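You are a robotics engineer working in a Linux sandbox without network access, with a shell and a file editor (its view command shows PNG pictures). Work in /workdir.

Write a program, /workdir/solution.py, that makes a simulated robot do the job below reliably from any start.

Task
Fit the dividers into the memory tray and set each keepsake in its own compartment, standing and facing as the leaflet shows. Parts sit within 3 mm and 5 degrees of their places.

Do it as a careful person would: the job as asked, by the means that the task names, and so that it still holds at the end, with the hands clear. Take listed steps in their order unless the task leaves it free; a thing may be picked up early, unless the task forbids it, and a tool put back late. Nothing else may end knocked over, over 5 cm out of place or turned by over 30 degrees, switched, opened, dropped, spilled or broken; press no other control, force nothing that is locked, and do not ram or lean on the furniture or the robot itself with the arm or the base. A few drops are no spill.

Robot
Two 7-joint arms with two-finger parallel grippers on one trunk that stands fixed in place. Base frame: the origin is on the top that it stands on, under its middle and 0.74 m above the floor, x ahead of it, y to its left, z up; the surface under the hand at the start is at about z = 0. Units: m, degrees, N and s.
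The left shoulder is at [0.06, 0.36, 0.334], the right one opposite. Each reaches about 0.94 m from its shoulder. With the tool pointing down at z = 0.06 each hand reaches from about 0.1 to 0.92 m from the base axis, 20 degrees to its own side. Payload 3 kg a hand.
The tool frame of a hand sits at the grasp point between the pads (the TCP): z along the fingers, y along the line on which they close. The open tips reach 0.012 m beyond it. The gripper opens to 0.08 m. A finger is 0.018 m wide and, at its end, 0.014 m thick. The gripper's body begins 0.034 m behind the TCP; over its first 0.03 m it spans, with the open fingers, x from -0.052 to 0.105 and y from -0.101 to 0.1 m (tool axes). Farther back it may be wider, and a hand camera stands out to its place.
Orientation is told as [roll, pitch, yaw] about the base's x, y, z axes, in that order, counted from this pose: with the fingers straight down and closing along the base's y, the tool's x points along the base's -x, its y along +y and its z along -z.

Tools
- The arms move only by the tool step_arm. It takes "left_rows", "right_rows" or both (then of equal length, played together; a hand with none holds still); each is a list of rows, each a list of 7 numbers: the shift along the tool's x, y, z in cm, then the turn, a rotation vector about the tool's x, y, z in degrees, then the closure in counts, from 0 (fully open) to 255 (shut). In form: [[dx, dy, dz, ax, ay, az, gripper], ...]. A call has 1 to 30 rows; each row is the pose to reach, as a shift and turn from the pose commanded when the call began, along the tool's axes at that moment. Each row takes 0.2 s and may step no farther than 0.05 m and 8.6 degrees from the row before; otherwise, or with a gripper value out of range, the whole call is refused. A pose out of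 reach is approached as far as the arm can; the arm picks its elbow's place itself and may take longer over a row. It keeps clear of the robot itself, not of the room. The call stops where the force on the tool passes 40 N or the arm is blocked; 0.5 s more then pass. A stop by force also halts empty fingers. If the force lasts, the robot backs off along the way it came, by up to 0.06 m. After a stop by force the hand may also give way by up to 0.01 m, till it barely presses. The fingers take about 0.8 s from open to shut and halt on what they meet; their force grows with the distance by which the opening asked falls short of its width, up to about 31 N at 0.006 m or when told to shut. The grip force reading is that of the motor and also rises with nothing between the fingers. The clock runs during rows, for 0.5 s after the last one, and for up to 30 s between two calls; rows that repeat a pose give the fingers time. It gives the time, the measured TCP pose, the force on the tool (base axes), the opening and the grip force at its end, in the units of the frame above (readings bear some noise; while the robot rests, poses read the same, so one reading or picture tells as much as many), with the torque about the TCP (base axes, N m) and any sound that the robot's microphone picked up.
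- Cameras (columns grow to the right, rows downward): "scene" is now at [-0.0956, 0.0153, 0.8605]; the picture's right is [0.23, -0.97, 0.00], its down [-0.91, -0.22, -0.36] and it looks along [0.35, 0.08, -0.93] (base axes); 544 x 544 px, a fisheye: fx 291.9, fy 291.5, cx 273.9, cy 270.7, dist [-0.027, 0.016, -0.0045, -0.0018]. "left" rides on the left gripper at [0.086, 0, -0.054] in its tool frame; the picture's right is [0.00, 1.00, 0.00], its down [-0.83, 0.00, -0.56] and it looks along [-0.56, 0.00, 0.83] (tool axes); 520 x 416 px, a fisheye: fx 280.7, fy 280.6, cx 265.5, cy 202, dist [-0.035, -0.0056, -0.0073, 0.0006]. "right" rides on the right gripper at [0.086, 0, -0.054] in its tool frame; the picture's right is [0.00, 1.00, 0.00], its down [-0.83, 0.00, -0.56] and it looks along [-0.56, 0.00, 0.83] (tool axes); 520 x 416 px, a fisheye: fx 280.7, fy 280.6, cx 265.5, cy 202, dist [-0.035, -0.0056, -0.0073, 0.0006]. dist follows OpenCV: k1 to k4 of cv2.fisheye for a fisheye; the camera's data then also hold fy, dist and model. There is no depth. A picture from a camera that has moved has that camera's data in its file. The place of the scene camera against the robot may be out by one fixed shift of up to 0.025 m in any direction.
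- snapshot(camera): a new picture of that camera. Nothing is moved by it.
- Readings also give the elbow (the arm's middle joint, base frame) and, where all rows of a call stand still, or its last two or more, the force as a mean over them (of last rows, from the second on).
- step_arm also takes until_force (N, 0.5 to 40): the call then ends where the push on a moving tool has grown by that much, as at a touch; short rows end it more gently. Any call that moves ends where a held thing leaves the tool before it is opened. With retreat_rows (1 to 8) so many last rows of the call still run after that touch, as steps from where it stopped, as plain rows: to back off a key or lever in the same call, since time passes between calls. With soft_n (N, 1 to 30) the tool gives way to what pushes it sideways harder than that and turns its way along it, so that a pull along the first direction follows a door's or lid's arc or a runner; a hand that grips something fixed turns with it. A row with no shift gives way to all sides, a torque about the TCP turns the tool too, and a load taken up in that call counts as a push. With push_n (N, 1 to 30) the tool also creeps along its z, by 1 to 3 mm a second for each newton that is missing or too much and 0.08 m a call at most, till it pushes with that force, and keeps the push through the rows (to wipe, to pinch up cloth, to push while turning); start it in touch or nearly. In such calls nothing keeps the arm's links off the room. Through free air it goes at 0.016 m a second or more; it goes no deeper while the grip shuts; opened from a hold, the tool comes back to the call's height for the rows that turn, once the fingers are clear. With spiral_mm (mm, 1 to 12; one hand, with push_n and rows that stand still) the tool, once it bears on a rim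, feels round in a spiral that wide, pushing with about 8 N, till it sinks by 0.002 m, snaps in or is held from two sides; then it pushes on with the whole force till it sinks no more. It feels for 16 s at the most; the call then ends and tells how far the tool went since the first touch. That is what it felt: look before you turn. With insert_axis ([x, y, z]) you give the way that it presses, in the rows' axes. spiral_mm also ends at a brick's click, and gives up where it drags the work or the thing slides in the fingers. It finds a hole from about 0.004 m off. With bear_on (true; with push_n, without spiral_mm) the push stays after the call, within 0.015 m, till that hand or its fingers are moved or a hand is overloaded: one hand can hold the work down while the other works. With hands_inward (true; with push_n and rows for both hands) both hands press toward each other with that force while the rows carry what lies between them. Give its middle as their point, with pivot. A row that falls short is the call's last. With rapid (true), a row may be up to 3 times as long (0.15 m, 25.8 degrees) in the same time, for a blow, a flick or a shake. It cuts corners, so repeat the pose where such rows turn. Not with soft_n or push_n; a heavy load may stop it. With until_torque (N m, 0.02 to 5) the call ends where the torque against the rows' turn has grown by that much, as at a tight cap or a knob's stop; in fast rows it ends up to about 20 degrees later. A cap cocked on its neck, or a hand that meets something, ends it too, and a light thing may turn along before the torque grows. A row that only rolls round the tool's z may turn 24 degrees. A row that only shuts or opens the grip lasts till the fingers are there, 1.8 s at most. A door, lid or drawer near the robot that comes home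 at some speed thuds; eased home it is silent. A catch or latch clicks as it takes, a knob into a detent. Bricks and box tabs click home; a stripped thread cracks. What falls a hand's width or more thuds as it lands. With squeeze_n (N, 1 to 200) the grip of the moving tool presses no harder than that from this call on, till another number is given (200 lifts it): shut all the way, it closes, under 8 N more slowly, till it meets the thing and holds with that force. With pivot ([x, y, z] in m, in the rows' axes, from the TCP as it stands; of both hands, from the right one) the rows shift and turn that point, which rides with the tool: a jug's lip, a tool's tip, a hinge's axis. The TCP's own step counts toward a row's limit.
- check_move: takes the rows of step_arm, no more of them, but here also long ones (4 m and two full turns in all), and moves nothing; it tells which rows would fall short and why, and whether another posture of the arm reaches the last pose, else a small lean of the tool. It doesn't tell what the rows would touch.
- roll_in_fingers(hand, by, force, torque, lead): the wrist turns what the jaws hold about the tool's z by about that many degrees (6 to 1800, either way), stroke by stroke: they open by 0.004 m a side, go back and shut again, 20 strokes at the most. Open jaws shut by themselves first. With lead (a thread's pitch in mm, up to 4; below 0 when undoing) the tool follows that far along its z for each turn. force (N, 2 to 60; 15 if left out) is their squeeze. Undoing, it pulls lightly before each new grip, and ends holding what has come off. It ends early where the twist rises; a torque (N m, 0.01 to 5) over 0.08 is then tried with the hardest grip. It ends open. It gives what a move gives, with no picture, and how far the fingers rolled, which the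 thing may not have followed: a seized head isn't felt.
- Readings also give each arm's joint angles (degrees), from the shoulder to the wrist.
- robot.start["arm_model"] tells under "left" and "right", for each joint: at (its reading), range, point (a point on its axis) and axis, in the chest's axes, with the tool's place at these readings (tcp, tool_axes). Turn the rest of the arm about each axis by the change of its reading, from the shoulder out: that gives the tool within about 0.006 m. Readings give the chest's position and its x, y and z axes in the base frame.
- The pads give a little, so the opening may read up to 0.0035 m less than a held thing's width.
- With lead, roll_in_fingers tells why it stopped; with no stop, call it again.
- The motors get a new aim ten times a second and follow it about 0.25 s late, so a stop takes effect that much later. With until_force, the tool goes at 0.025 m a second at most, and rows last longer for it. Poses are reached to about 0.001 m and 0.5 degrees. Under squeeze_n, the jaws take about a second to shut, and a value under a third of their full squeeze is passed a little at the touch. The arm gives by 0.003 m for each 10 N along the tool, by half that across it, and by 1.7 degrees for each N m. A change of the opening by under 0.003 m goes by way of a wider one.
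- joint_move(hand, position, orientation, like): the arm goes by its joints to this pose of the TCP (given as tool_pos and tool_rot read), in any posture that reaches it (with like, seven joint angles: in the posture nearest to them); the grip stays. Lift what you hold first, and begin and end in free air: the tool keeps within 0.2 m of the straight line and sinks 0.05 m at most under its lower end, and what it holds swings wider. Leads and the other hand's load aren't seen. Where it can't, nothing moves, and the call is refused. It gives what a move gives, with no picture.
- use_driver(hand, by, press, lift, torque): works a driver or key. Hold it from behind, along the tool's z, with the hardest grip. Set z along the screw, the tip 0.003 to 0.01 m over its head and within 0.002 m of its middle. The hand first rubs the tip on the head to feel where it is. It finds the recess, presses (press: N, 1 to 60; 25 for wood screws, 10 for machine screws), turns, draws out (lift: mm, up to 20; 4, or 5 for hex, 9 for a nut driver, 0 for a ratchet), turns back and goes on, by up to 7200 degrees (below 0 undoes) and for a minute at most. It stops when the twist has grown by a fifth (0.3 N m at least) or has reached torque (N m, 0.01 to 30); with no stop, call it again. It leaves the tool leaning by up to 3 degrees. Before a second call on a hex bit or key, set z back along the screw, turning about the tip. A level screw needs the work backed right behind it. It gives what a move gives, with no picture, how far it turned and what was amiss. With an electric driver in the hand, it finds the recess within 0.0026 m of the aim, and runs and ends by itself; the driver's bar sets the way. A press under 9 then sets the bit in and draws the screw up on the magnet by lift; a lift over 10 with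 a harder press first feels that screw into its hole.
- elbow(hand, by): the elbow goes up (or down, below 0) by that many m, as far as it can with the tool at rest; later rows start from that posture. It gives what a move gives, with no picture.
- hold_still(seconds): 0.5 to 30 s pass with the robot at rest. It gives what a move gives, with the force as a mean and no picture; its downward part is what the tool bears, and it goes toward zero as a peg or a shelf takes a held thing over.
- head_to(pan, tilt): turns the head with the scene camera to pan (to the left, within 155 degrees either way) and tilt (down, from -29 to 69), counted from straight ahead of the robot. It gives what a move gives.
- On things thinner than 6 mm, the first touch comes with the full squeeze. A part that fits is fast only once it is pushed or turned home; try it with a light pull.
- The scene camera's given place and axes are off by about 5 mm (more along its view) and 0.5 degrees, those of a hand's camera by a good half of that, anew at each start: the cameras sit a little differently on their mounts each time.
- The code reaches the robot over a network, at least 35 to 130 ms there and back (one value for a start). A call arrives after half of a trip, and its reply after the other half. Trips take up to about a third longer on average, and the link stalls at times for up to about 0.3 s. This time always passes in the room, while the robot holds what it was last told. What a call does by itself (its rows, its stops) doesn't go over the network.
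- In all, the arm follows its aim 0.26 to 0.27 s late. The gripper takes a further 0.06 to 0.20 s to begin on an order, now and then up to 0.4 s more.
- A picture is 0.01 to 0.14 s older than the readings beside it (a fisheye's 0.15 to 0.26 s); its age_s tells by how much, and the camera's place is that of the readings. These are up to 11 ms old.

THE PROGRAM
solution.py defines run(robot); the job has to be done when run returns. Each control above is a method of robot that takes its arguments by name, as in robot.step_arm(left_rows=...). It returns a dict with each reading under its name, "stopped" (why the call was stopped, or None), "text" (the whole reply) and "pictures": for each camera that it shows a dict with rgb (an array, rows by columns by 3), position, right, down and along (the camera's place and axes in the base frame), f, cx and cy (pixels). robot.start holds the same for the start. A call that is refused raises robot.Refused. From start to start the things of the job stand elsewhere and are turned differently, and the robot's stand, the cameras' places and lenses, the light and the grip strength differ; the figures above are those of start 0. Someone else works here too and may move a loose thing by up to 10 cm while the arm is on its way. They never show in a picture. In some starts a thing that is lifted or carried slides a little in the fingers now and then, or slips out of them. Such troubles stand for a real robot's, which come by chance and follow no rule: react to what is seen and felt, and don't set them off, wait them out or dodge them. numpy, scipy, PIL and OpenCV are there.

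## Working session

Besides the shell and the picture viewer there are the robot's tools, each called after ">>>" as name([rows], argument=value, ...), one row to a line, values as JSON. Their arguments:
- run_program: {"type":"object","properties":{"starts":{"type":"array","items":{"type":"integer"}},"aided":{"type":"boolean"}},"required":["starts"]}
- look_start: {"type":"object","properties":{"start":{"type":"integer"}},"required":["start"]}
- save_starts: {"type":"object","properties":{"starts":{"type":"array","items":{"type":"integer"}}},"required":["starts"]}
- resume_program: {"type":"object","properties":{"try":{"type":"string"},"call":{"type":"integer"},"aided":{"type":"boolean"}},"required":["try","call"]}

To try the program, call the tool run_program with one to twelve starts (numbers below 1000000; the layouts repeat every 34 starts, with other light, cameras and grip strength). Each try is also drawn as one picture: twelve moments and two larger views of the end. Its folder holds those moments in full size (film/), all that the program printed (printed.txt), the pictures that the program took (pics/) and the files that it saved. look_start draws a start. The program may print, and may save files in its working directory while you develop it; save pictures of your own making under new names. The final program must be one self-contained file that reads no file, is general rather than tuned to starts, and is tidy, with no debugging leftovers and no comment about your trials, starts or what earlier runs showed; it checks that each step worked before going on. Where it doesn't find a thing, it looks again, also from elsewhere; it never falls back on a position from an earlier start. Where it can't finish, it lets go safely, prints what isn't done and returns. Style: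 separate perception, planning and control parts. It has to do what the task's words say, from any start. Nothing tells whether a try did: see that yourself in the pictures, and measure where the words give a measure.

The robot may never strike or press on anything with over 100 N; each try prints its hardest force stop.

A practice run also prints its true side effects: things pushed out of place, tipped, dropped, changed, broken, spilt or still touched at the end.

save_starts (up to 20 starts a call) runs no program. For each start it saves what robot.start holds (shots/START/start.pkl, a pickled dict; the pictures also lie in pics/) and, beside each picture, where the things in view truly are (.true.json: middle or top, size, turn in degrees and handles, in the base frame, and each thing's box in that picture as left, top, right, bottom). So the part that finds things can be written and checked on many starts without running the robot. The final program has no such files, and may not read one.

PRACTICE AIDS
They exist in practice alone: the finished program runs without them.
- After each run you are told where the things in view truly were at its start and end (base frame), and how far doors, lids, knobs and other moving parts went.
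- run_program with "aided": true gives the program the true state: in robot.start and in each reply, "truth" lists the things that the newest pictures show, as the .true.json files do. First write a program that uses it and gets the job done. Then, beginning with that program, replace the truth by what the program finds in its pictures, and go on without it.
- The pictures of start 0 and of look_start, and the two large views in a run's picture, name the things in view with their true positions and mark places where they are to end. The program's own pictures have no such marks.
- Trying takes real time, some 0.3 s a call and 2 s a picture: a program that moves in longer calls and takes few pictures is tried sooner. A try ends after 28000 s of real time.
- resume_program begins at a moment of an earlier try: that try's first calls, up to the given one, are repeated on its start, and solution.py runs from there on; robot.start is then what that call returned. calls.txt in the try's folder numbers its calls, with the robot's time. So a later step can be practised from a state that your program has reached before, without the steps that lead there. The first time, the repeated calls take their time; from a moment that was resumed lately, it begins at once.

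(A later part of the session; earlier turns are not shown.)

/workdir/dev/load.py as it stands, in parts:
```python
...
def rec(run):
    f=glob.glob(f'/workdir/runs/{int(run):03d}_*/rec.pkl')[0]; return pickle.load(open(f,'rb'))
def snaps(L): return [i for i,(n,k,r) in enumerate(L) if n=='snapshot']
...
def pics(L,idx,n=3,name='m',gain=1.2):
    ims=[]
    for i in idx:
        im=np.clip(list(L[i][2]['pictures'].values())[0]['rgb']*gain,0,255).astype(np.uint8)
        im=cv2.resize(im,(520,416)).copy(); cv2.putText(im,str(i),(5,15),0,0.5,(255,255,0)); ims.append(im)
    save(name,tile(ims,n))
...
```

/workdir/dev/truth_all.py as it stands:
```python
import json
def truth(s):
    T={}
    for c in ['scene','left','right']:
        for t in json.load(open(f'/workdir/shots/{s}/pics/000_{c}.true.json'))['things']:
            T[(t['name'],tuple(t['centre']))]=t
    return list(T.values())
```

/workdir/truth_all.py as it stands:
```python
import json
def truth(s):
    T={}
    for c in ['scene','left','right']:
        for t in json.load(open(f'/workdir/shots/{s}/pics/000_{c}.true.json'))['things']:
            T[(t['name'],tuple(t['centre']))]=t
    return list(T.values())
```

```bash
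cd /workdir && sed -n 420,725p src/c_perception.py
```

```text
    stride = np.array([4 if solid.is_long else 1, 1, 1, *1.5 / np.sqrt(halves @ halves - halves ** 2)])
    for count, shift in zip(np.geomspace(300, 20, 16).astype(int), np.geomspace(0.006, 0.0007, 16)):
        shape = count, 1500 // count
        steps = random.normal(0, shift, (*shape, 6)) * stride * (random.random((*shape, 6)) < 0.6)
        steps[:, 0] = 0
        tried = frames[np.argsort(-scores)[:count], None] @ twists(steps.reshape(-1, 6)).reshape(*shape, 4, 4)
        scores = weigh(tried.reshape(-1, 4, 4)).reshape(shape)
        frames, scores = tried[np.arange(count), scores.argmax(axis=1)], scores.max(axis=1)
    distinct = []
    for frame in frames[np.argsort(-scores)]:
        if all(np.any(np.greater(difference(frame, known), (0.003, 8))) for known in distinct):
            distinct.append(frame)
    if solid.is_long:   # only its notches tell which edge is which
        distinct = [frame @ pose(rotation=turn("x", roll)) for frame in distinct for roll in (0, 180)]
    return distinct[:8] @ pose(-solid.centre)


def locate(views, part, spot, scene):
    """The part's pose, however it lies, if the views show it near a spot in the first of them; else None."""
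    def sighting(guess, spread):
        frame, share = fit_edges(views, solid, guess, scene, spread, guess, (4, 3, 2, 2))
        judged = [patch.judge(solid, frame) for patch in patches]
        return Sighting(frame, *np.mean([(one.evidence, one.clarity, one.visible) for one in judged], axis=0), share)

    solid = part.solid
    tumbling = TUMBLING_OF_LONG if solid.is_long else TUMBLING
    patches = [Patch(view, spot[:3, 3], solid.radius, solid.grain, solid.radius + 0.02, scene) for view in views]
    best = max(sighting(part.face_up(guess), tumbling) for guess in guess_poses(patches, solid, spot, scene))
    for view in views:
        best = max(best, sighting(vote(view, solid, best.pose, scene, tumbling, best.pose), tumbling))
    if tilt_of(best.pose) < 25:
        x, y, z = apply(best.pose, solid.centre) - turn("z", yaw_of(best.pose)) @ solid.centre
        level = min(LEVELS, key=lambda height: abs(height - z))
        standing = sighting(sharpen(views[-1], solid, flat_pose(x, y, yaw_of(best.pose), level), scene).pose,
                            SLIDE_ON_TABLE)
        best = standing if standing.merit > 0.85 * best.merit else best
    print("  locate", part.name, (apply(best.pose, solid.centre) * 1000).round(1), round(yaw_of(best.pose)), "tilt", round(tilt_of(best.pose)), f"c{best.clarity:.1f} v{best.visible:.2f} e{best.edge_share:.2f}", len(views))  # dbg
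    return best.pose if best.clarity > 0.3 and best.edge_share > (0.45 if best.clarity > 2 else 0.6) else None


class Held:
    """A part in the fingers. Its edges as they looked when it was gripped show how it has slid since."""

    def __init__(self, view, solid, frame, scene):
        self.solid, tool = solid, view.tool
        before = frame  # dbg
        frame, _ = fit_edges([view], solid, frame, scene, GRIPPING, flat_pose(0, 0, yaw_of(tool)), (4, 2.5, 2))
        print("  ref", ((frame - before)[:3, 3] @ tool[:3, :3] * 1000).round(1), round(wrap(yaw_of(frame) - yaw_of(before)), 1))  # dbg
        self.pose = inverse(tool) @ frame
        self.first = self.pose  # dbg
        outline = Outline(view, self.solid, frame, scene)
        pixels, found = outline.match(frame, 2)
        misses = np.sum((pixels - view.project(apply(frame, outline.points))) * outline.across, axis=1)
        self.bias = np.zeros(len(self.solid.edge_points))
        self.bias[outline.index] = misses * found

    def measure(self, view, scene):
        """Brings the part's pose in the tool's frame up to date; tells whether it could be made out."""
        tool, solid = view.tool, self.solid
        best = fit_edges([view], solid, tool @ self.pose, scene, SETTLING, tool, (2, 2), bias=self.bias)
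        shares = [round(best[1], 2)]  # dbg
        for scale in (1, 2.5, 1):
            voted = vote(view, solid, best[0], scene, scale * SLIDE_IN_FINGERS, tool, tool[:3, 3])
            slid = fit_edges([view], solid, voted, scene, 2 * SETTLING, tool, (3, 2, 2), bias=self.bias)
            best = slid if slid[1] > best[1] + 0.06 else best
            shares.append(round(slid[1], 2))  # dbg
            if best[1] > 0.75:
                break
        self.pose = inverse(tool) @ best[0]
        print("  held", ((apply(self.pose, solid.centre) - apply(self.first, solid.centre)) * 1000).round(1), rotation_vector(self.pose @ inverse(self.first)).round(1), *shares)  # dbg
        return best[1] > 0.3


def find_spots(view, scene, height=0.012):
    """The middles of spots on the table that are neither mat nor explained by the scene."""
    stride = 1 if view.tool is None else 2
    pixels, shape = view.grid(stride), view.rgb[::stride, ::stride].shape[:2]
    ground = view.ground(pixels, height)
    odd = view.table.holds(view.ground(pixels), 0.015) & (-view.rays(pixels)[:, 2] > 0.45)
    odd[odd] = view.paint_costs(pixels[odd], [MAT])[:, 0] > 0.7 * MISFIT
    known = np.zeros_like(odd)
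    known[odd] = ~view.usable(pixels[odd]) | (view.trace(pixels[odd], scene)[1] != MAT)
    odd = odd.reshape(shape) & ~ndimage.binary_dilation(known.reshape(shape), iterations=2)
    labels, count = ndimage.label(ndimage.binary_opening(ndimage.binary_closing(odd), np.ones((2, 2))))
    spots = []
    for label in 1 + np.flatnonzero(np.bincount(labels.ravel(), minlength=count + 1)[1:] >= 12):
        points = ground[labels.ravel() == label]
        if len(points) * (stride * view.pixel_size(points.mean(axis=0))) ** 2 > 1.2e-4:
            spots.append(points.mean(axis=0))
    return spots


def measure_table(view):
    """The extent of the mat in a picture from the head."""
    pixels = view.grid(2)
    shape = view.rgb[::2, ::2].shape[:2]
    mat = (view.paint_costs(pixels, [MAT])[:, 0] < 3) & view.usable(pixels)
    mat[mat] = view.trace(pixels[mat], [])[1] == MAT
    labels, _ = ndimage.label(ndimage.binary_opening(mat.reshape(shape)))
    areas = np.bincount(labels.ravel())
    points = view.ground(pixels[(labels.ravel() > 0) & (areas[labels.ravel()] > 150)])
    return Table(*np.percentile(points[:, :2], [0.1, 99.9], axis=0))


def seek(view, thing, frame, scene, reach):
    """The best sighting of the thing within reach of a pose; a standing keepsake may have been turned."""
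    yaws = [0] if thing.period == ROUND or thing.solid.is_long or tilt_of(frame) > 1 else range(0, thing.period, 8)
    sighting = search(view, thing.solid, [frame @ flat_pose(0, 0, yaw) for yaw in yaws], scene, reach)
    return sharpen(view, thing.solid, sighting.pose, scene)


def identify(view, thing, frame, scene, reach):
    """The thing's pose, if the view shows it within reach of this one; else None."""
    sighting = seek(view, thing, frame, scene, reach)
    print("  see", thing.name, (sighting.pose[:3, 3] * 1000).round(1), round(yaw_of(sighting.pose), 2), f"c{sighting.clarity:.1f} v{sighting.visible:.2f} e{sighting.edge_share:.2f}")  # dbg
    return sighting.pose if sighting.clarity > 0.3 and sighting.edge_share > 0.5 else None


class Scene:
    """Where the things are believed to be, and the ways to find that out from a view."""

    def __init__(self):
        self.table = Table()
        self.tray, self.holder = Thing("tray", TRAY), Thing("holder", HOLDER, 180)
        self.leaflet = Thing("leaflet", LEAFLET)
        self.parts = leaflet_steps()

    def solids(self, *without):
        return [(thing.solid, thing.pose) for thing in (self.tray, self.holder, self.leaflet, *self.parts)
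                if thing.pose is not None and thing not in without]

    def target(self, part):
        return self.tray.pose @ part.place

    def misfit(self, part):
        """How far a part is from its place, as a share of what is allowed. A divider can only stand too high."""
        error = inverse(self.target(part)) @ part.turned_like(part.pose, self.target(part))
        if part.is_divider:
            return (error[2, 3] + abs(error[2, 0]) * part.solid.high[0]) / SHIFT_ALLOWED
        return max(np.linalg.norm(error[:3, 3]) / SHIFT_ALLOWED, abs(yaw_of(error)) / TURN_ALLOWED)

    def in_compartment(self, part):
        return part.pose is not None and part.stands and difference(part.pose, self.target(part))[0] < 0.025

    def contents(self, thing):
        return [part for part in self.parts if part.pose is not None and thing.covers(part.pose[:3, 3])]

    def loose(self):
        """The keepsakes that are not in the tray."""
        return [part for part in self.parts if not part.is_divider and part not in self.contents(self.tray)]

    def shift(self, thing, frame):
        """Moves the tray or the holder, with what is in it."""
        for part in self.contents(thing):
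            part.pose = frame @ inverse(thing.pose) @ part.pose
        thing.pose = frame

    def in_sight(self, view, points):
        """Which of these points on the table the view shows well."""
        pixels = view.project(points)
        depth, _, _ = view.trace(pixels, self.solids(*self.loose()))
        return (view.usable(pixels) & (depth > np.linalg.norm(points - view.origin, axis=1) - 0.04)
                & (-view.rays(pixels)[:, 2] > 0.5))

    def open_between(self, eye, point):
        """Whether the line of sight is well clear of the robot's stand and the leaflet."""
        line = np.linspace(eye, point + 0.03 * unit(eye - point), 30)
        return min(STAND.distance(line).min(), LEAFLET.distance(apply(inverse(self.leaflet.pose), line)).min()) > 0.008

    def open_points(self):
        """Points all over the mat, where it isn't covered by the robot or the leaflet."""
        points = self.table.points(0.03)
        gaps = [solid.distance(apply(inverse(frame), points + (0, 0, 0.005)))
                for solid, frame in ((LEAFLET, self.leaflet.pose), (STAND, np.eye(4)))]
        return points[np.min(gaps, axis=0) > 0.01]

    def suspects(self, view, part):
        """The spots in a view at which a lost part may lie."""
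        under = np.array([*view.origin[:2], 0.02])
        return Patch(view, under, 0, 0.0025, 0.36, self.solids(part)).suspects(part.solid)

    def confirm(self, view, part, reach):
        """Measures a part near where it is believed to be; tells whether it is there."""
        frame = identify(view, part, part.pose, self.solids(part), reach)
        if frame is not None:
            part.pose = frame
        return frame is not None

    def follow_tray(self, view, *more):
        """Measures the tray afresh; tells whether it is still about there."""
        others = [*self.solids(self.tray), *more]
        frame, share = fit_edges([view], TRAY, self.tray.pose, others, reaches=(4, 2.5, 2))
        if share < 0.7:
            found = sharpen(view, TRAY, search(view, TRAY, [self.tray.pose], others, 0.02).pose, others)
            frame, share = max((frame, share), (found.pose, found.edge_share), key=lambda fit: fit[1])
        print("  tray", (frame[:2, 3] * 1000).round(1), round(yaw_of(frame), 2), round(share, 2))  # dbg
        if share > 0.45:
            self.shift(self.tray, frame)
        return share > 0.45

    def track(self, view, thing):
        """Finds the tray or the holder in a picture from the head, after it may have been moved."""
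        others, before = self.solids(thing, *self.contents(thing)), thing.pose
        frames = [thing.pose @ flat_pose(0, 0, yaw) for yaw in range(-45, 46, 3)]
        self.shift(thing, search(view, thing.solid, frames, others, 0.12).pose)
        frame = sharpen(view, thing.solid, thing.pose, self.solids(thing)).pose
        self.shift(thing, before if np.all(np.less(difference(frame, before), (0.005, 2))) else frame)
        print("  track", thing.name, (frame[:2, 3] * 1000).round(1), round(yaw_of(frame), 1), np.round(difference(frame, before), 4))  # dbg

    def examine(self, view, part):
        """Measures a part that has been put in its place; tells whether it could be made out."""
        solid, others, place = part.solid, self.solids(part), part.turned_like(self.target(part), part.pose)
        spread = SLIDE_IN_SLOTS if part.is_divider else SLIDE_IN_COMPARTMENT
        voted = vote(view, solid, place, others, spread, place)
        frame, share = fit_edges([view], solid, voted, others, spread, place, (3, 2, 2))
        first = share  # dbg
        if part.is_divider:
            home, home_share = fit_edges([view], solid, place, others, PLAY_IN_SLOTS, place, (2, 2))
            if home_share > share - 0.12:
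                frame, share = home, home_share
        elif share < 0.78:
            found = seek(view, part, place, others, 0.015)
            if found.edge_share > share + 0.06:
                frame, share = found.pose, found.edge_share
        error = inverse(self.target(part)) @ part.turned_like(frame, self.target(part))  # dbg
        print("  error", part.name, (error[:3, 3] * 1000).round(1), rotation_vector(error).round(1), round(first, 2), round(share, 2))  # dbg
        if share > 0.6:
            part.pose = frame
        return share > 0.6

    def sweep(self, view, thing, centre, reach, yaws):
        """The best sighting of the thing, standing on the table within reach of a point."""
        others = self.solids(thing)
        sighting = search(view, thing.solid, [flat_pose(*centre[:2], yaw) for yaw in yaws], others, reach)
        x, y, yaw = *sighting.pose[:2, 3], yaw_of(sighting.pose)
        return search(view, thing.solid, [flat_pose(x, y, yaw + more) for more in range(-6, 7, 2)],
                      others, thing.solid.radius / 3)

    def find_furniture(self, view):
        """Finds the mat, the tray, the leaflet and the holder in a picture from the head."""
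        self.table = view.table = measure_table(view)
        self.tray.pose = self.leaflet.pose = self.holder.pose = None
        middle = (self.table.low + self.table.high) / 2
        tray = self.sweep(view, self.tray, middle, 0.5, range(0, 360, 8))
        self.tray.pose = sharpen(view, TRAY, tray.pose, self.solids()).pose
        back = self.table.high[0] - LEAFLET.high[1]
        self.leaflet.pose = max((self.sweep(view, self.leaflet, (back, y), 0.1, (-100, -90, -80))
                                 for y in np.arange(self.table.low[1] + 0.25, self.table.high[1] - 0.1, 0.2)),
                                key=lambda sighting: sighting.evidence).pose
        holder = self.sweep(view, Thing("holder", LOADED_HOLDER), middle, 0.6, range(0, 180, 8))
        self.holder.pose = sharpen(view, LOADED_HOLDER, holder.pose, self.solids()).pose

    def find_dividers(self, view):
        """Tells the long dividers in the holder from the short ones."""
        def length_gain(seat):
            patch = Patch(view, apply(seat, LONG_DIVIDER.centre), 0.05, 0.0028, 0.09, self.solids(*dividers))
            return patch.judge(LONG_DIVIDER, seat).evidence - patch.judge(SHORT_DIVIDER, seat).evidence

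        dividers = [part for part in self.parts if part.is_divider]
        seats = [self.holder.pose @ flat_pose(0, y * MM, 0, GROOVE_FLOOR * MM) for y in GROOVES]
        for divider, seat in zip(dividers, sorted(seats, key=length_gain, reverse=True)):
            divider.pose = seat

    def apparent_tray(self, view):
        """Where the tray seems to be to a camera that isn't quite where it is believed to be."""
        others = self.solids(self.tray)
        seen = self.sweep(view, self.tray, self.tray.pose[:3, 3], 0.05, [yaw_of(self.tray.pose)]).pose
        seen = vote(view, TRAY, seen, others, SEEMING, pivot=seen[:3, 3])
        return fit_edges([view], TRAY, seen, others, SLIDE_IN_SPACE, reaches=(4, 3, 2))[0]

    def align_hand(self, views):
        """Measures the tray and the mount of a hand's camera from several views; tells whether they agree."""
        apparent = [self.apparent_tray(view) for view in views]
        frame, share = fit_edges(views, TRAY, flat_pose(*apparent[0][:2, 3], yaw_of(apparent[0])),
                                 self.solids(self.tray), reaches=(6, 6, 4, 2.5, 2), apparent=apparent)
        print(len(views), "calibrated", round(share, 2), frame[:2, 3], round(yaw_of(frame), 2), views[0].camera.mount_error[:3, 3] * 1000, rotation_vector(views[0].camera.mount_error))  # dbg
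        self.tray.pose = frame
        return share > 0.75

    def align_head(self, view):
        """Corrects the place of the head's camera by the tray, as the hands have measured it."""
        for _ in range(2):
            view.camera.shift += self.tray.pose[:3, 3] - self.apparent_tray(view)[:3, 3]

    def survey(self, view):
        """Names the spots on the table, and so finds the loose keepsakes that the view shows."""
        def near(frame, point):
            return frame is not None and np.linalg.norm((frame[:3, 3] - point)[:2]) < 0.025

        loose = self.loose()
        others = self.solids(*loose)
        patches = [(spot, Patch(view, spot, 0.034, 0.0019, 0.014, others)) for spot in find_spots(view, others)]
        sightings = [[patch.best(part.solid, [flat_pose(*spot[:2], yaw) for yaw in range(0, part.period, 24)])
                      for part in loose] for spot, patch in patches]
        weights = np.array([sighting.evidence * (sighting.clarity > 0.15) for row in sightings for sighting in row])
        weights = weights.reshape(len(patches), len(loose))
        for row, column in zip(*linear_sum_assignment(weights, maximize=True)):
            part, sighting = loose[column], sightings[row][column]
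            frame = sighting.pose if weights[row, column] else None
            if frame is not None and view.tool is not None:
                frame = identify(view, part, frame, others, 0.004) if sighting.visible > 0.6 else None
            if frame is not None:
                for mistaken in loose:
                    if near(mistaken.pose, frame[:3, 3]):
                        mistaken.pose = None
                part.pose = frame
```

```bash
cd /workdir/dev && export OMP_NUM_THREADS=1 OPENBLAS_NUM_THREADS=1 && cat > v1.py <<'EOF'
from load import *
L=pickle.load(open('/workdir/runs/025_start37/rec.pkl','rb'))
S=snaps(L); print([i for i in S if 190<i<275])
pics(L,[i for i in S if 190<i<275],3)
for i in range(246,266):
    n,k,r=L[i]
    if n!='snapshot': print(i,n,r.get('right_tool_pos'),r.get('right_force'),r.get('right_moment'),r.get('right_grip_width'),r.get('stopped'),r.get('sound'))
EOF
python v1.py
```

```text
[198, 213, 237, 240, 243, 246, 255, 258, 272]
247 step_arm [0.4169, 0.1136, 0.0721] [0.3, 0.0, 0.4] [0.0, 0.0, -0.01] 0.0202 None None
248 step_arm [0.4171, 0.1137, 0.07] [0.2, -0.1, 0.5] [0.03, 0.01, 0.01] 0.0202 None None
249 step_arm [0.4174, 0.1134, 0.0381] [-0.3, 0.2, -0.1] [0.02, 0.0, -0.02] 0.0202 None None
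250 step_arm [0.4174, 0.1134, 0.038] [-0.4, 0.7, 0.3] [-0.02, 0.03, 0.0] 0.0033 None None
251 step_arm [0.418, 0.1142, 0.0696] [0.2, 0.1, -5.0] [0.31, -0.1, 0.0] 0.0033 None None
252 step_arm [0.4126, 0.1172, 0.113] [-0.1, -0.1, -5.2] [0.33, -0.1, -0.02] 0.0033 None None
253 joint_move [0.4159, 0.1137, 0.1081] [-1.2, 0.1, -5.0] [0.3, -0.11, 0.0] 0.0033 None None
254 step_arm [0.416, 0.1139, 0.1079] [0.0, -0.5, -5.6] [0.28, -0.14, 0.0] 0.0033 None None
256 joint_move [0.5547, -0.1115, 0.4444] [-0.7, 0.3, -4.5] [-0.13, -0.3, 0.0] 0.0033 None None
257 joint_move [0.3526, -0.3596, 0.7057] [0.9, 0.8, 0.0] [0.02, 0.0, -0.03] 0.0034 None None
259 joint_move [0.5389, -0.132, 0.421] [0.8, -0.1, 0.0] [0.0, 0.01, 0.0] 0.0034 None None
260 joint_move [0.388, 0.0406, 0.0977] [-0.2, 0.4, -0.9] [0.03, 0.02, -0.03] 0.0034 None None
261 step_arm [0.3882, 0.0405, 0.0978] [-0.5, 0.0, 0.5] [-0.01, -0.01, 0.03] 0.0034 None None
262 step_arm [0.3882, 0.0405, 0.0978] [-0.5, -0.4, -0.3] [0.02, 0.01, -0.01] 0.0034 None None
263 step_arm [0.3876, 0.0399, 0.0354] [0.0, -0.4, 0.3] [-0.02, 0.0, -0.01] 0.0034 None None
264 step_arm [0.388, 0.0403, 0.0224] [-0.1, -0.3, 0.2] [0.0, 0.03, 0.02] 0.0034 stopped in row 10 (right hand): the force on the tool changed by as much as was asked; the commanded pose now lies on the row's line, as far along as the tool got None
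265 hold_still [0.388, 0.0403, 0.0224] [0.8, 0.0, 1.1] [-0.02, 0.04, 0.02] 0.0034 None None
```

View /workdir/dev/pics/m.png

```text
The path /workdir/dev/pics/m.png does not exist. Please provide a valid path.
```

```bash
cd /workdir/dev && grep -n "def save" -A6 cam.py; ls /workdir/pics | head
```

```text
24:def save(name,rgb,gain=1.0): cv2.imwrite('/workdir/pics/'+name+'.png',np.clip(rgb[...,::-1].astype(float)*gain,0,255).astype(np.uint8))
25-def tile(ims,n):
26-    ims=list(ims)
27-    while len(ims)%n: ims.append(ims[0]*0)
28-    return np.vstack([np.hstack(ims[i:i+n]) for i in range(0,len(ims),n)])
m.png
m2.png
```

View /workdir/pics/m.png

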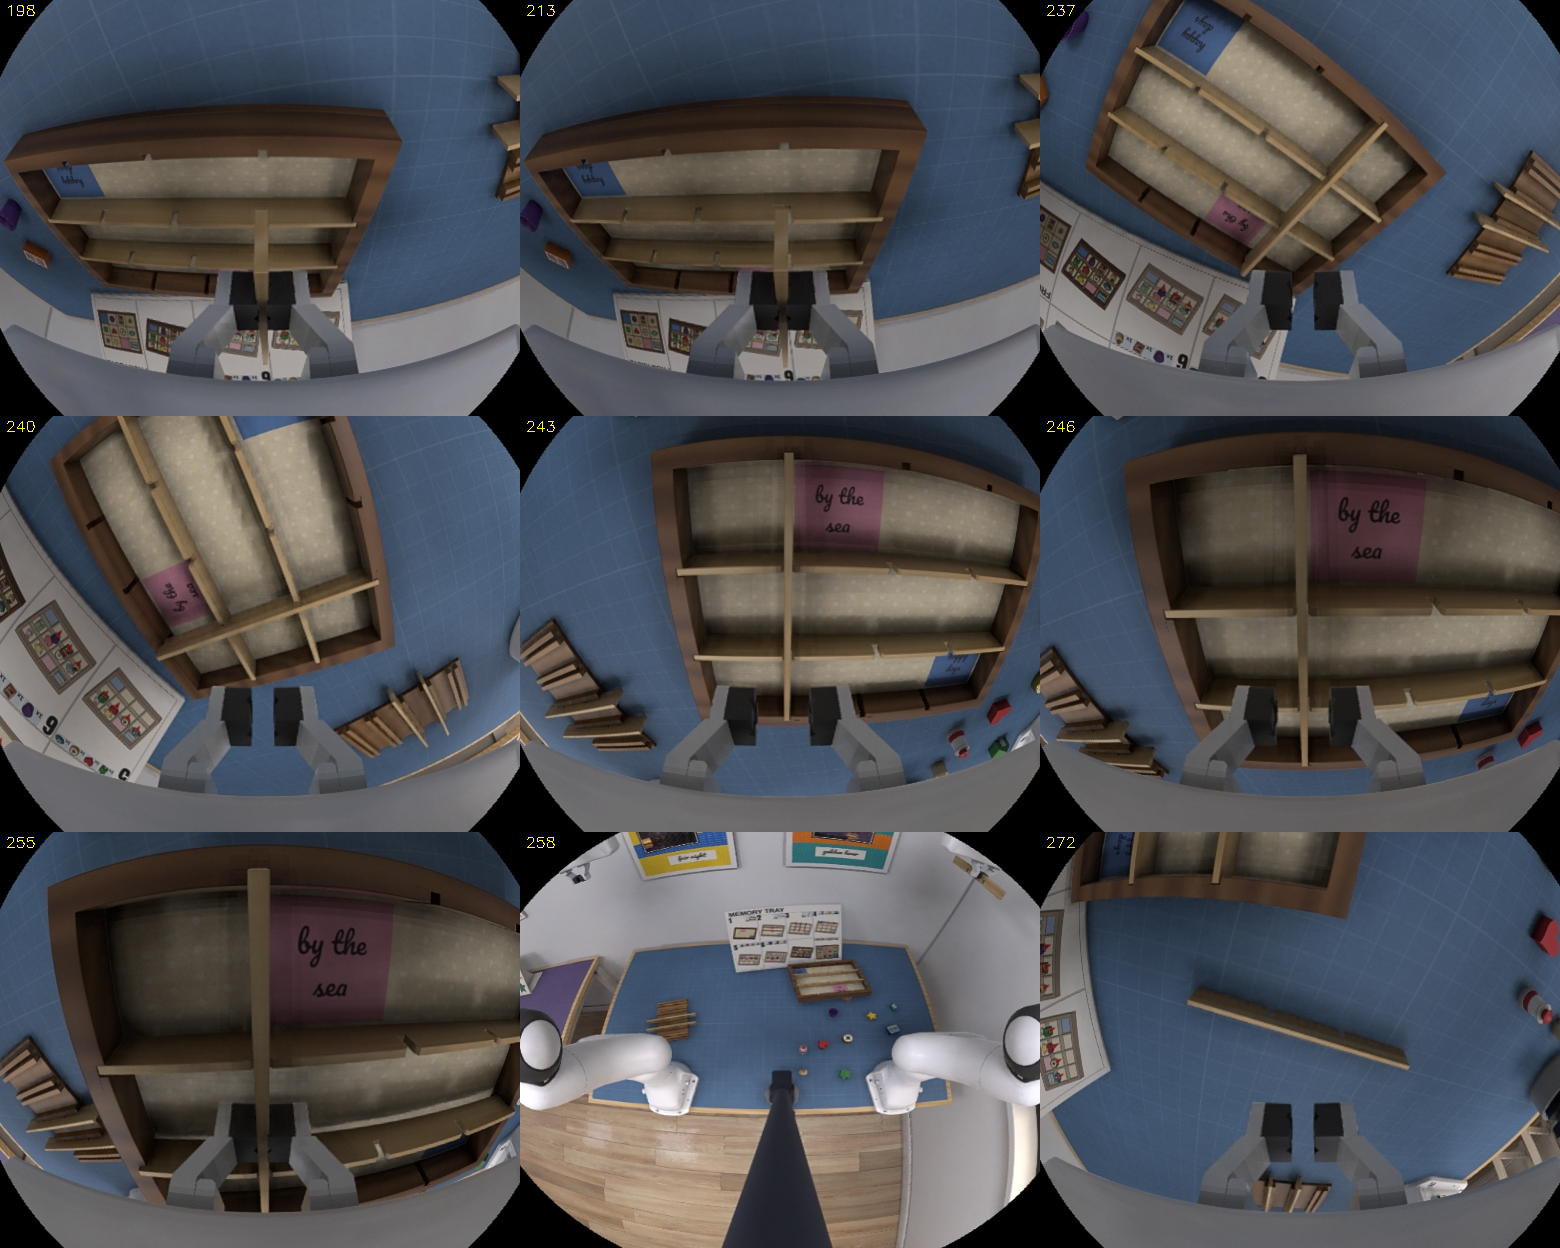

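```bash
cd /workdir/dev && export OMP_NUM_THREADS=1 OPENBLAS_NUM_THREADS=1 && cat ../runs/025_start36/notes.txt && cat x17.py && cat > v1.py <<'EOF'
from load import *
L=pickle.load(open('/workdir/runs/025_start36/rec.pkl','rb'))
S=snaps(L); print(S)
pics(L,[i for i in S if 40<i][:9],3)
EOF
python v1.py; for s in 34 35 38 39; do grep -E "DROP|locate|pass|taken|divider:|Not done|All parts|fitted" ../runs/025_start$s/notes.txt; echo; done
```

```text
[17] 3 calibrated 0.89 [0.3249 0.1847] -92.93 [0.8482 0.584  0.9372] [0.1633 0.0788 0.0509]
[33] 4 calibrated 0.92 [0.3249 0.1846] -92.97 [-1.1692 -5.2103 -1.1471] [ 0.0716 -0.1743 -0.0199]
[40]   see long divider [479.  481.2   6. ] 83.17 c3.0 v0.97 e0.92
[40] long divider left 9.2 True 4 [95.  0. 23.] 15 15 0
[43]   see long divider [479.  482.4   6. ] 83.29 c2.8 v0.58 e0.98
[46]   see long divider [478.9 482.4   6. ] 83.22 c3.0 v0.57 e0.98
[50]   gripped 0.0031 0.004 [ 0.1 -1.6 -1.1]
[53] DROP long divider 0.09
[55] long divider: it slipped out of the fingers
[58]   track holder [395.6 491.1] 82.4 [0.0002 0.3082]
[61]   suspects [(442, 398, 2.0), (312, 303, 1.0)]
[71]   locate long divider [454.8 468.1  13.7] 83 tilt 66 c2.7 v0.88 e0.77 4
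[71] long divider: no hand can get at it
[74]   see long divider [438.7 486.5   6. ] 82.48 c2.9 v1.00 e0.84
[74] long divider: no hand can get at it
[77]   see long divider [465.9 466.9   8.8] 83.02 c2.6 v1.00 e0.76
[77] long divider: no hand can get at it
[80]   see long divider [438.7 486.3   6. ] 82.53 c2.9 v1.00 e0.85
[80] long divider: no hand can get at it
[80] Stopped: the later steps need these dividers
[83] Not done: long divider, long divider, short divider, short divider, short divider, beach photo, star, lighthouse, boat, compass, heart, beach hut, sand bottle, sunset photo, pail
[83] fitted ---------------

DROP_DIVIDERS, DROP_KEEPSAKES, ONLY = 2, 0, "dividers"
def _run(robot):
    job = Job(robot); sc, arms = job.scene, job.arms
    rng = np.random.default_rng(int(abs(robot.start["left_tool_pos"][0]) * 1e4) + int(abs(robot.start["right_tool_pos"][1]) * 1e4))
    todo = [sc.parts[k] for k in [rng.integers(0, 2), rng.integers(2, 5)][:DROP_DIVIDERS] + list(5 + rng.permutation(10)[:DROP_KEEPSAKES])]
    lift = Fitter._lift
    def dropping(self):
        lift(self)
        if self.part in todo and self.move.final:
            todo.remove(self.part); move, hand = self.move, self.hand
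            share = rng.uniform(0.05, 0.9)
            goal = pose((move.place.hover - move.pick.hover)[:3, 3] * share + (0, 0, rng.uniform(0.01, 0.04))) @ arms.aim[hand] @ pose(rotation=turn("z", rng.uniform(-20, 20)))
            load = arms.loads.pop(hand)
            rows = arms._rows(hand, arms.line(hand, goal, 0.035) + [goal] * 3); R = rows[hand + "_rows"]
            arms.preset(hand, move.grasp.width + 0.014)
            for r in R[max(1, len(R) - 5):]: r[6] = arms.closure[hand]
            arms._moved(hand, arms.call("step_arm", **rows), goal); arms.aim[hand] = arms.tool(hand)
            print("DROP", self.part.name, round(share, 2))
            arms.release(hand, 0); arms.loads[hand] = load; arms.follow(hand, [arms.aim[hand]])
    Fitter._lift = dropping
    try:
        if ONLY == "dividers":
            job.lookout.take_stock(); job.fit_dividers(LONG_DIVIDER); job.fit_dividers(SHORT_DIVIDER)
        elif ONLY == "keepsakes":
            job.lookout.take_stock(); job.fit_dividers(LONG_DIVIDER); job.fit_dividers(SHORT_DIVIDER)
            for p in list(todo): job.fit(p, 0.5)
        else:
            job.work()
    except Setback as s:
        print("Stopped:", s)
    job.finish()
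    print("fitted", "".join("+" if p.fitted else "-" for p in sc.parts))
[6, 10, 14, 17, 23, 27, 30, 33, 36, 40, 43, 46, 58, 61, 64, 67, 71, 74, 77, 80, 83]
[132] DROP long divider 0.14
[134] long divider: it slipped out of the fingers
[151]   locate long divider [405.1 440.3  11.3] 119 tilt 76 c3.1 v0.93 e0.93 4
[165]   pass left 76 [-114.    6.   13.] [ 0.  0. 23.] 0 2.6
[176]   taken 0.0036 [1.7, 0.0, 1.6] [-0.9, -0.4, -1.2]
[314] DROP short divider 0.81
[316] short divider: it slipped out of the fingers
[332]   locate short divider [348.2 176.7  46. ] 125 tilt 0 c1.0 v0.99 e0.95 4
[368] Not done: beach photo, star, lighthouse, boat, compass, heart, beach hut, sand bottle, sunset photo, pail
[368] fitted +++++----------

[54] DROP long divider 0.32
[56] long divider: it slipped out of the fingers
[76]   locate long divider [392.7 454.9  35.6] 93 tilt 5 c2.6 v1.00 e0.92 4
[189] short divider: it slipped out of the fingers
[190] short divider: the right arm met something on its way
[213]   locate short divider [265.6 466.7  18. ] 91 tilt 0 c2.0 v0.91 e0.87 4
[226] DROP short divider 0.36
[228] short divider: it slipped out of the fingers
[246]   locate short divider [267.3 436.4  32.8] 92 tilt 9 c2.4 v0.98 e0.95 4
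[394] Not done: beach photo, star, lighthouse, boat, compass, heart, beach hut, sand bottle, sunset photo, pail
[394] fitted +++++----------

[55] DROP long divider 0.67
[57] long divider: it slipped out of the fingers
[74]   locate long divider [379.7 362.5  35.1] 128 tilt 17 c3.5 v1.00 e0.88 4
[87]   pass right 0 [-115.    0.   18.] [-2.  0. 23.] 15 4.3
[97]   taken 0.0038 [0.3, -0.8, -0.9] [-0.5, -0.3, 0.1]
[239] DROP short divider 0.7
[241] short divider: it slipped out of the fingers
[257]   locate short divider [375.  340.1  28.8] 104 tilt 92 c3.0 v1.00 e0.77 4
[270]   pass right 92 [-85.   6.  12.] [-8.  0. 23.] 0 5.6
[281]   taken 0.0036 [-0.2, 1.9, 1.4] [-0.2, -0.2, -2.0]
[361] Not done: beach photo, star, lighthouse, boat, compass, heart, beach hut, sand bottle, sunset photo, pail
[361] fitted +++++----------

[98] DROP long divider 0.12
[100] long divider: it slipped out of the fingers
[117]   locate long divider [471.4 493.9  13. ] 89 tilt 65 c3.0 v0.99 e0.89 4
[130]   pass left 0 [114.  -0.  18.] [-40.   0.  23.] 0 4.4
[139]   taken 0.0035 [-1.1, 0.1, -0.6] [-0.3, 0.0, -0.4]
[150] long divider: it doesn't come to rest on the rim
[156] long divider: it doesn't come to rest on the rim
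[162] long divider: it doesn't come to rest on the rim
[325] DROP short divider 0.6
[327] short divider: it slipped out of the fingers
[343]   locate short divider [386.8 348.5  46. ] 102 tilt 0 c1.9 v0.95 e0.95 4
[380] Not done: beach photo, star, lighthouse, boat, compass, heart, beach hut, sand bottle, sunset photo, pail
[380] fitted +++++----------
```

View /workdir/pics/m.png

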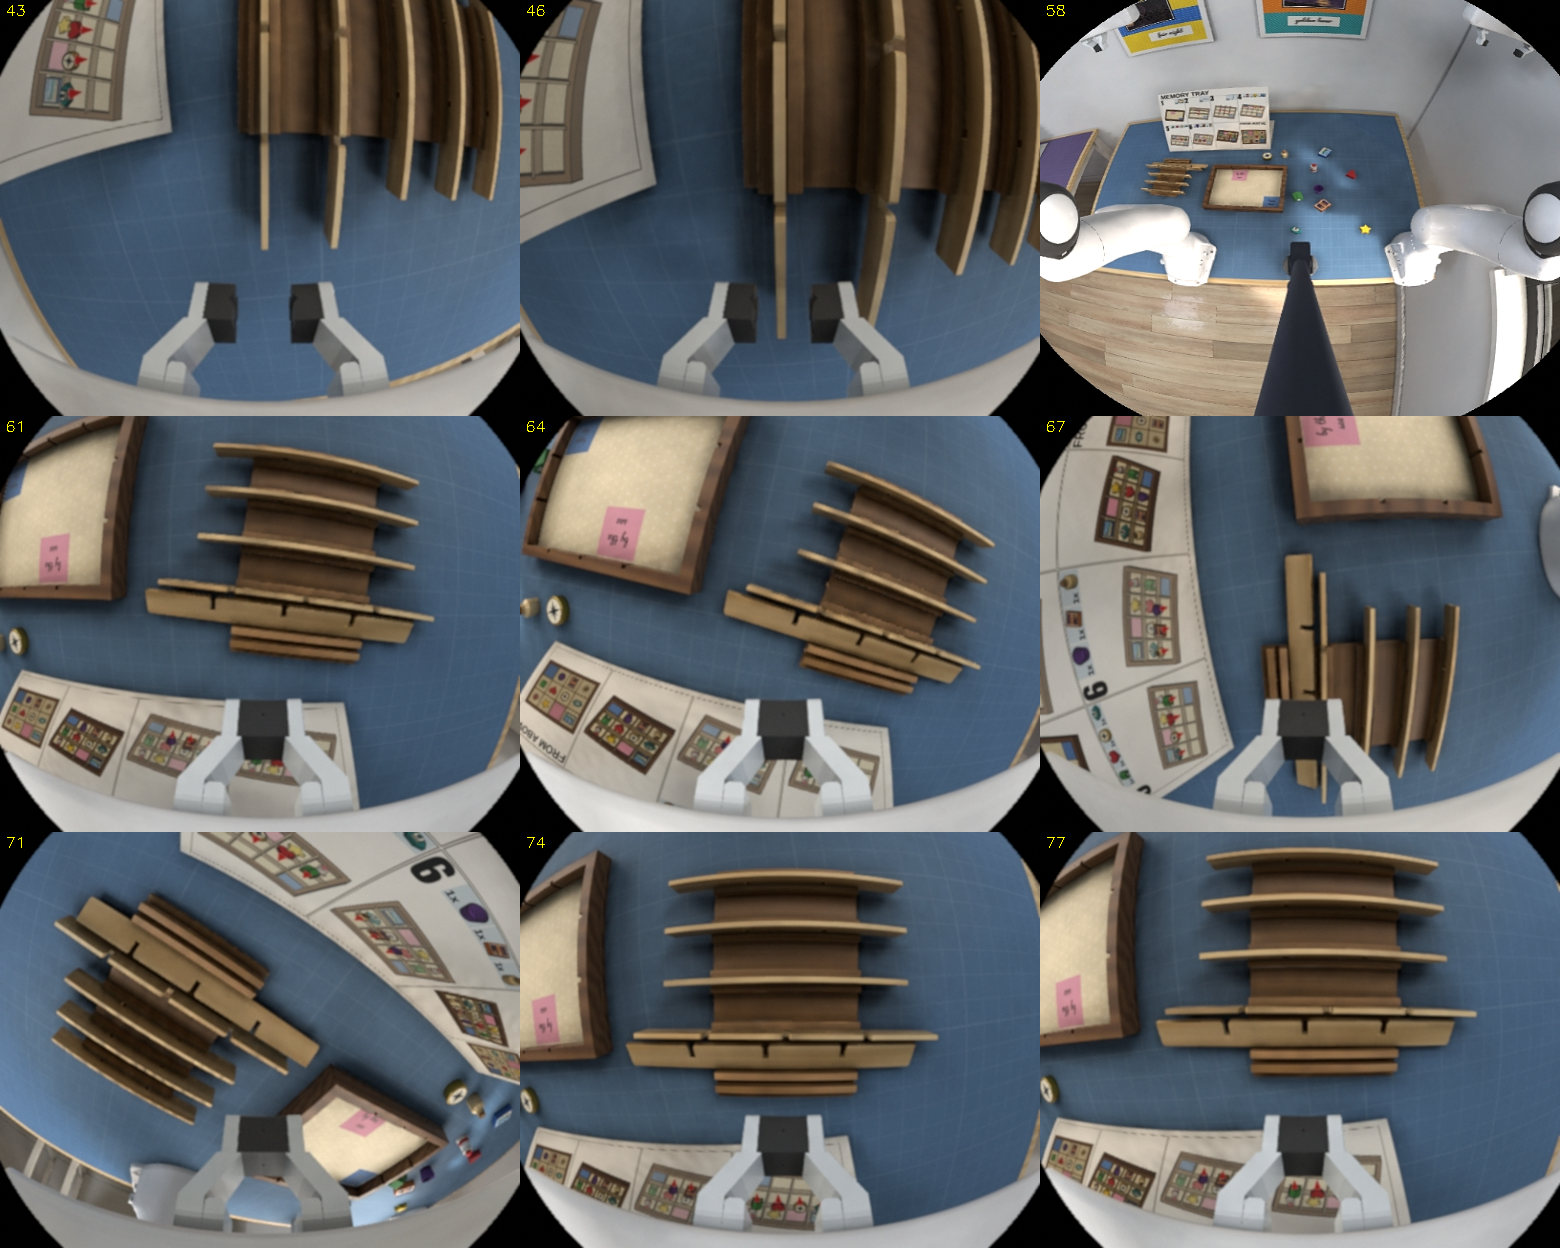

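```bash
cd /workdir/dev && export OMP_NUM_THREADS=1 OPENBLAS_NUM_THREADS=1 && awk -F'[][]' '$2>=180 && $2<=215' ../runs/025_start35/notes.txt | cut -c1-170; echo; awk -F'[][]' '$2>=117 && $2<=235' ../runs/025_start39/notes.txt | cut -c1-170; cat > v1.py <<'EOF'
from load import *
L=pickle.load(open('/workdir/runs/025_start39/rec.pkl','rb'))
S=snaps(L); print(S)
pics(L,[i for i in S if 118<i][:9],3)
EOF
python v1.py
```

```text
[180]   see short divider [264.7 495.7   6. ] 90.88 c2.4 v1.00 e0.99
[183]   see short divider [264.6 497.5   6. ] 90.88 c2.5 v1.00 e0.97
[187]   gripped 0.0034 0.004 [ 0.7 -0.9 -0.4]
[189] short divider: it slipped out of the fingers
[190]    stop: stopped (right hand): the held thing left the tool; the commanded pose is now the measured one
[190]    travel: the right arm met something on its way
[190] short divider: the right arm met something on its way
[194]   track holder [348.3 495.8] 90.7 [0.0015 0.0461]
[198]   suspects [(266, 420, 1.6)]
[213]   locate short divider [265.6 466.7  18. ] 91 tilt 0 c2.0 v0.91 e0.87 4
[213] short divider right 9.8 True 4 [-62.   0.  23.] 0 0 0

[117]   locate long divider [471.4 493.9  13. ] 89 tilt 65 c3.0 v0.99 e0.89 4
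[117] long divider left -1.7 False 23 [114.   5.  15.] 0 0 65
[120]   see long divider [460.8 494.    7.9] 88.46 c2.7 v1.00 e0.78
[123]   see long divider [460.7 494.    7.9] 88.31 c2.4 v0.55 e0.82
[128]   gripped 0.0035 0.0234 [-0.3  1.   2.3]
[130]   pass left 0 [114.  -0.  18.] [-40.   0.  23.] 0 4.4
[139]   taken 0.0035 [-1.1, 0.1, -0.6] [-0.3, 0.0, -0.4]
[147]   tray [356.8 218.9] -90.01 0.93
[150] long divider: it doesn't come to rest on the rim
[153]   tray [356.8 219. ] -90.0 0.93
[156] long divider: it doesn't come to rest on the rim
[159]   tray [356.9 218.9] -89.95 0.89
[162] long divider: it doesn't come to rest on the rim
[165]    joint_move refused [ 66.9  22.6 -10.7 122.7 -45.8  11.5 -26.1] [ 72.  16. -23. 130. -91. -13. -26.]
[181]   see long divider [ 259.8 -200.3   -0. ] 179.87 c4.5 v1.00 e0.96
[181] long divider left 7.2 True 4 [ 0.  0. 23.] 0 0 0
[184]   see long divider [ 259.  -199.6   -0. ] 179.86 c4.8 v0.89 e0.98
[187]   see long divider [ 260.1 -199.7   -0. ] -0.16 c4.8 v0.84 e0.97
[191]   gripped 0.0039 0.004 [-0.5 -0.2  0.9]
[196]    joint_move refused [ 74.6  18.1 -37.9 113.2 -74.1   0.2  65.8] [  75.   18.  -47.  129. -111.  -14.   73.]
[200]   tray [357.  218.4] -89.99 0.85
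[203]    stop: stopped in row 23 (left hand): the force on the tool changed by as much as was asked; the commanded pose now l
[204]    level [ 0.2  7.1 23.3  0.2  8.  23.3] [ 0.5 -0.1 -0.5] [ 0.    0.01 -0.01]
[206]    over [ 2.4  0.1 27.4  2.1 -0.4 38.4] [ 0.6  0.1 -0.6] [-0.02 -0.01 -0.02]
[207]    end0 0 [ 2.4 -0.5 21.2  2.1 -1.  32.2] [-0.2 -0.3 -0.6] [ 0.02 -0.02  0.  ]
[208]    over [-1.1 -0.5 20.3 -1.2 -1.  27.7] [-0.4  0.7 -1.3] [0.   0.03 0.01]
[209]    end1 0 [-1.6 -0.1 19.2 -1.6 -0.1 20.6] [ 0.2 -0.2  0.2] [ 0.02 -0.02  0.02]
[210]    stop: stopped in row 22 (left hand): the force on the tool changed by as much as was asked; the commanded pose now l
[211]    home [-0.5 -0.7 -0.4 -0.5 -0.7  0.4] [-0.2  2.6  1.4] [ 0.01 -0.11 -0.01]
[221]   tray [356.4 219.3] -89.99 0.85
[221]   error long divider [ 0.8 -0.3  0. ] [ 0.  0. -0.] 0.76 0.74
[227]   see short divider [322.9 513.5   6. ] 88.54 c2.5 v0.92 e0.68
[227] short divider left 7.7 True 4 [-64.   0.  23.] 15 15 0
[230]   see short divider [322.7 512.8   6. ] 88.43 c2.6 v1.00 e1.00
[233]   see short divider [322.9 512.7   6. ] -91.58 c2.4 v1.00 e0.98
[5, 9, 13, 18, 22, 28, 31, 34, 37, 40, 44, 47, 50, 58, 79, 85, 88, 91, 103, 107, 110, 113, 117, 120, 123, 137, 142, 147, 153, 159, 181, 184, 187, 200, 221, 227, 230, 233, 242, 263, 269, 272, 275, 285, 306, 312, 315, 318, 330, 334, 337, 340, 343, 346, 349, 359, 377, 380]
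```

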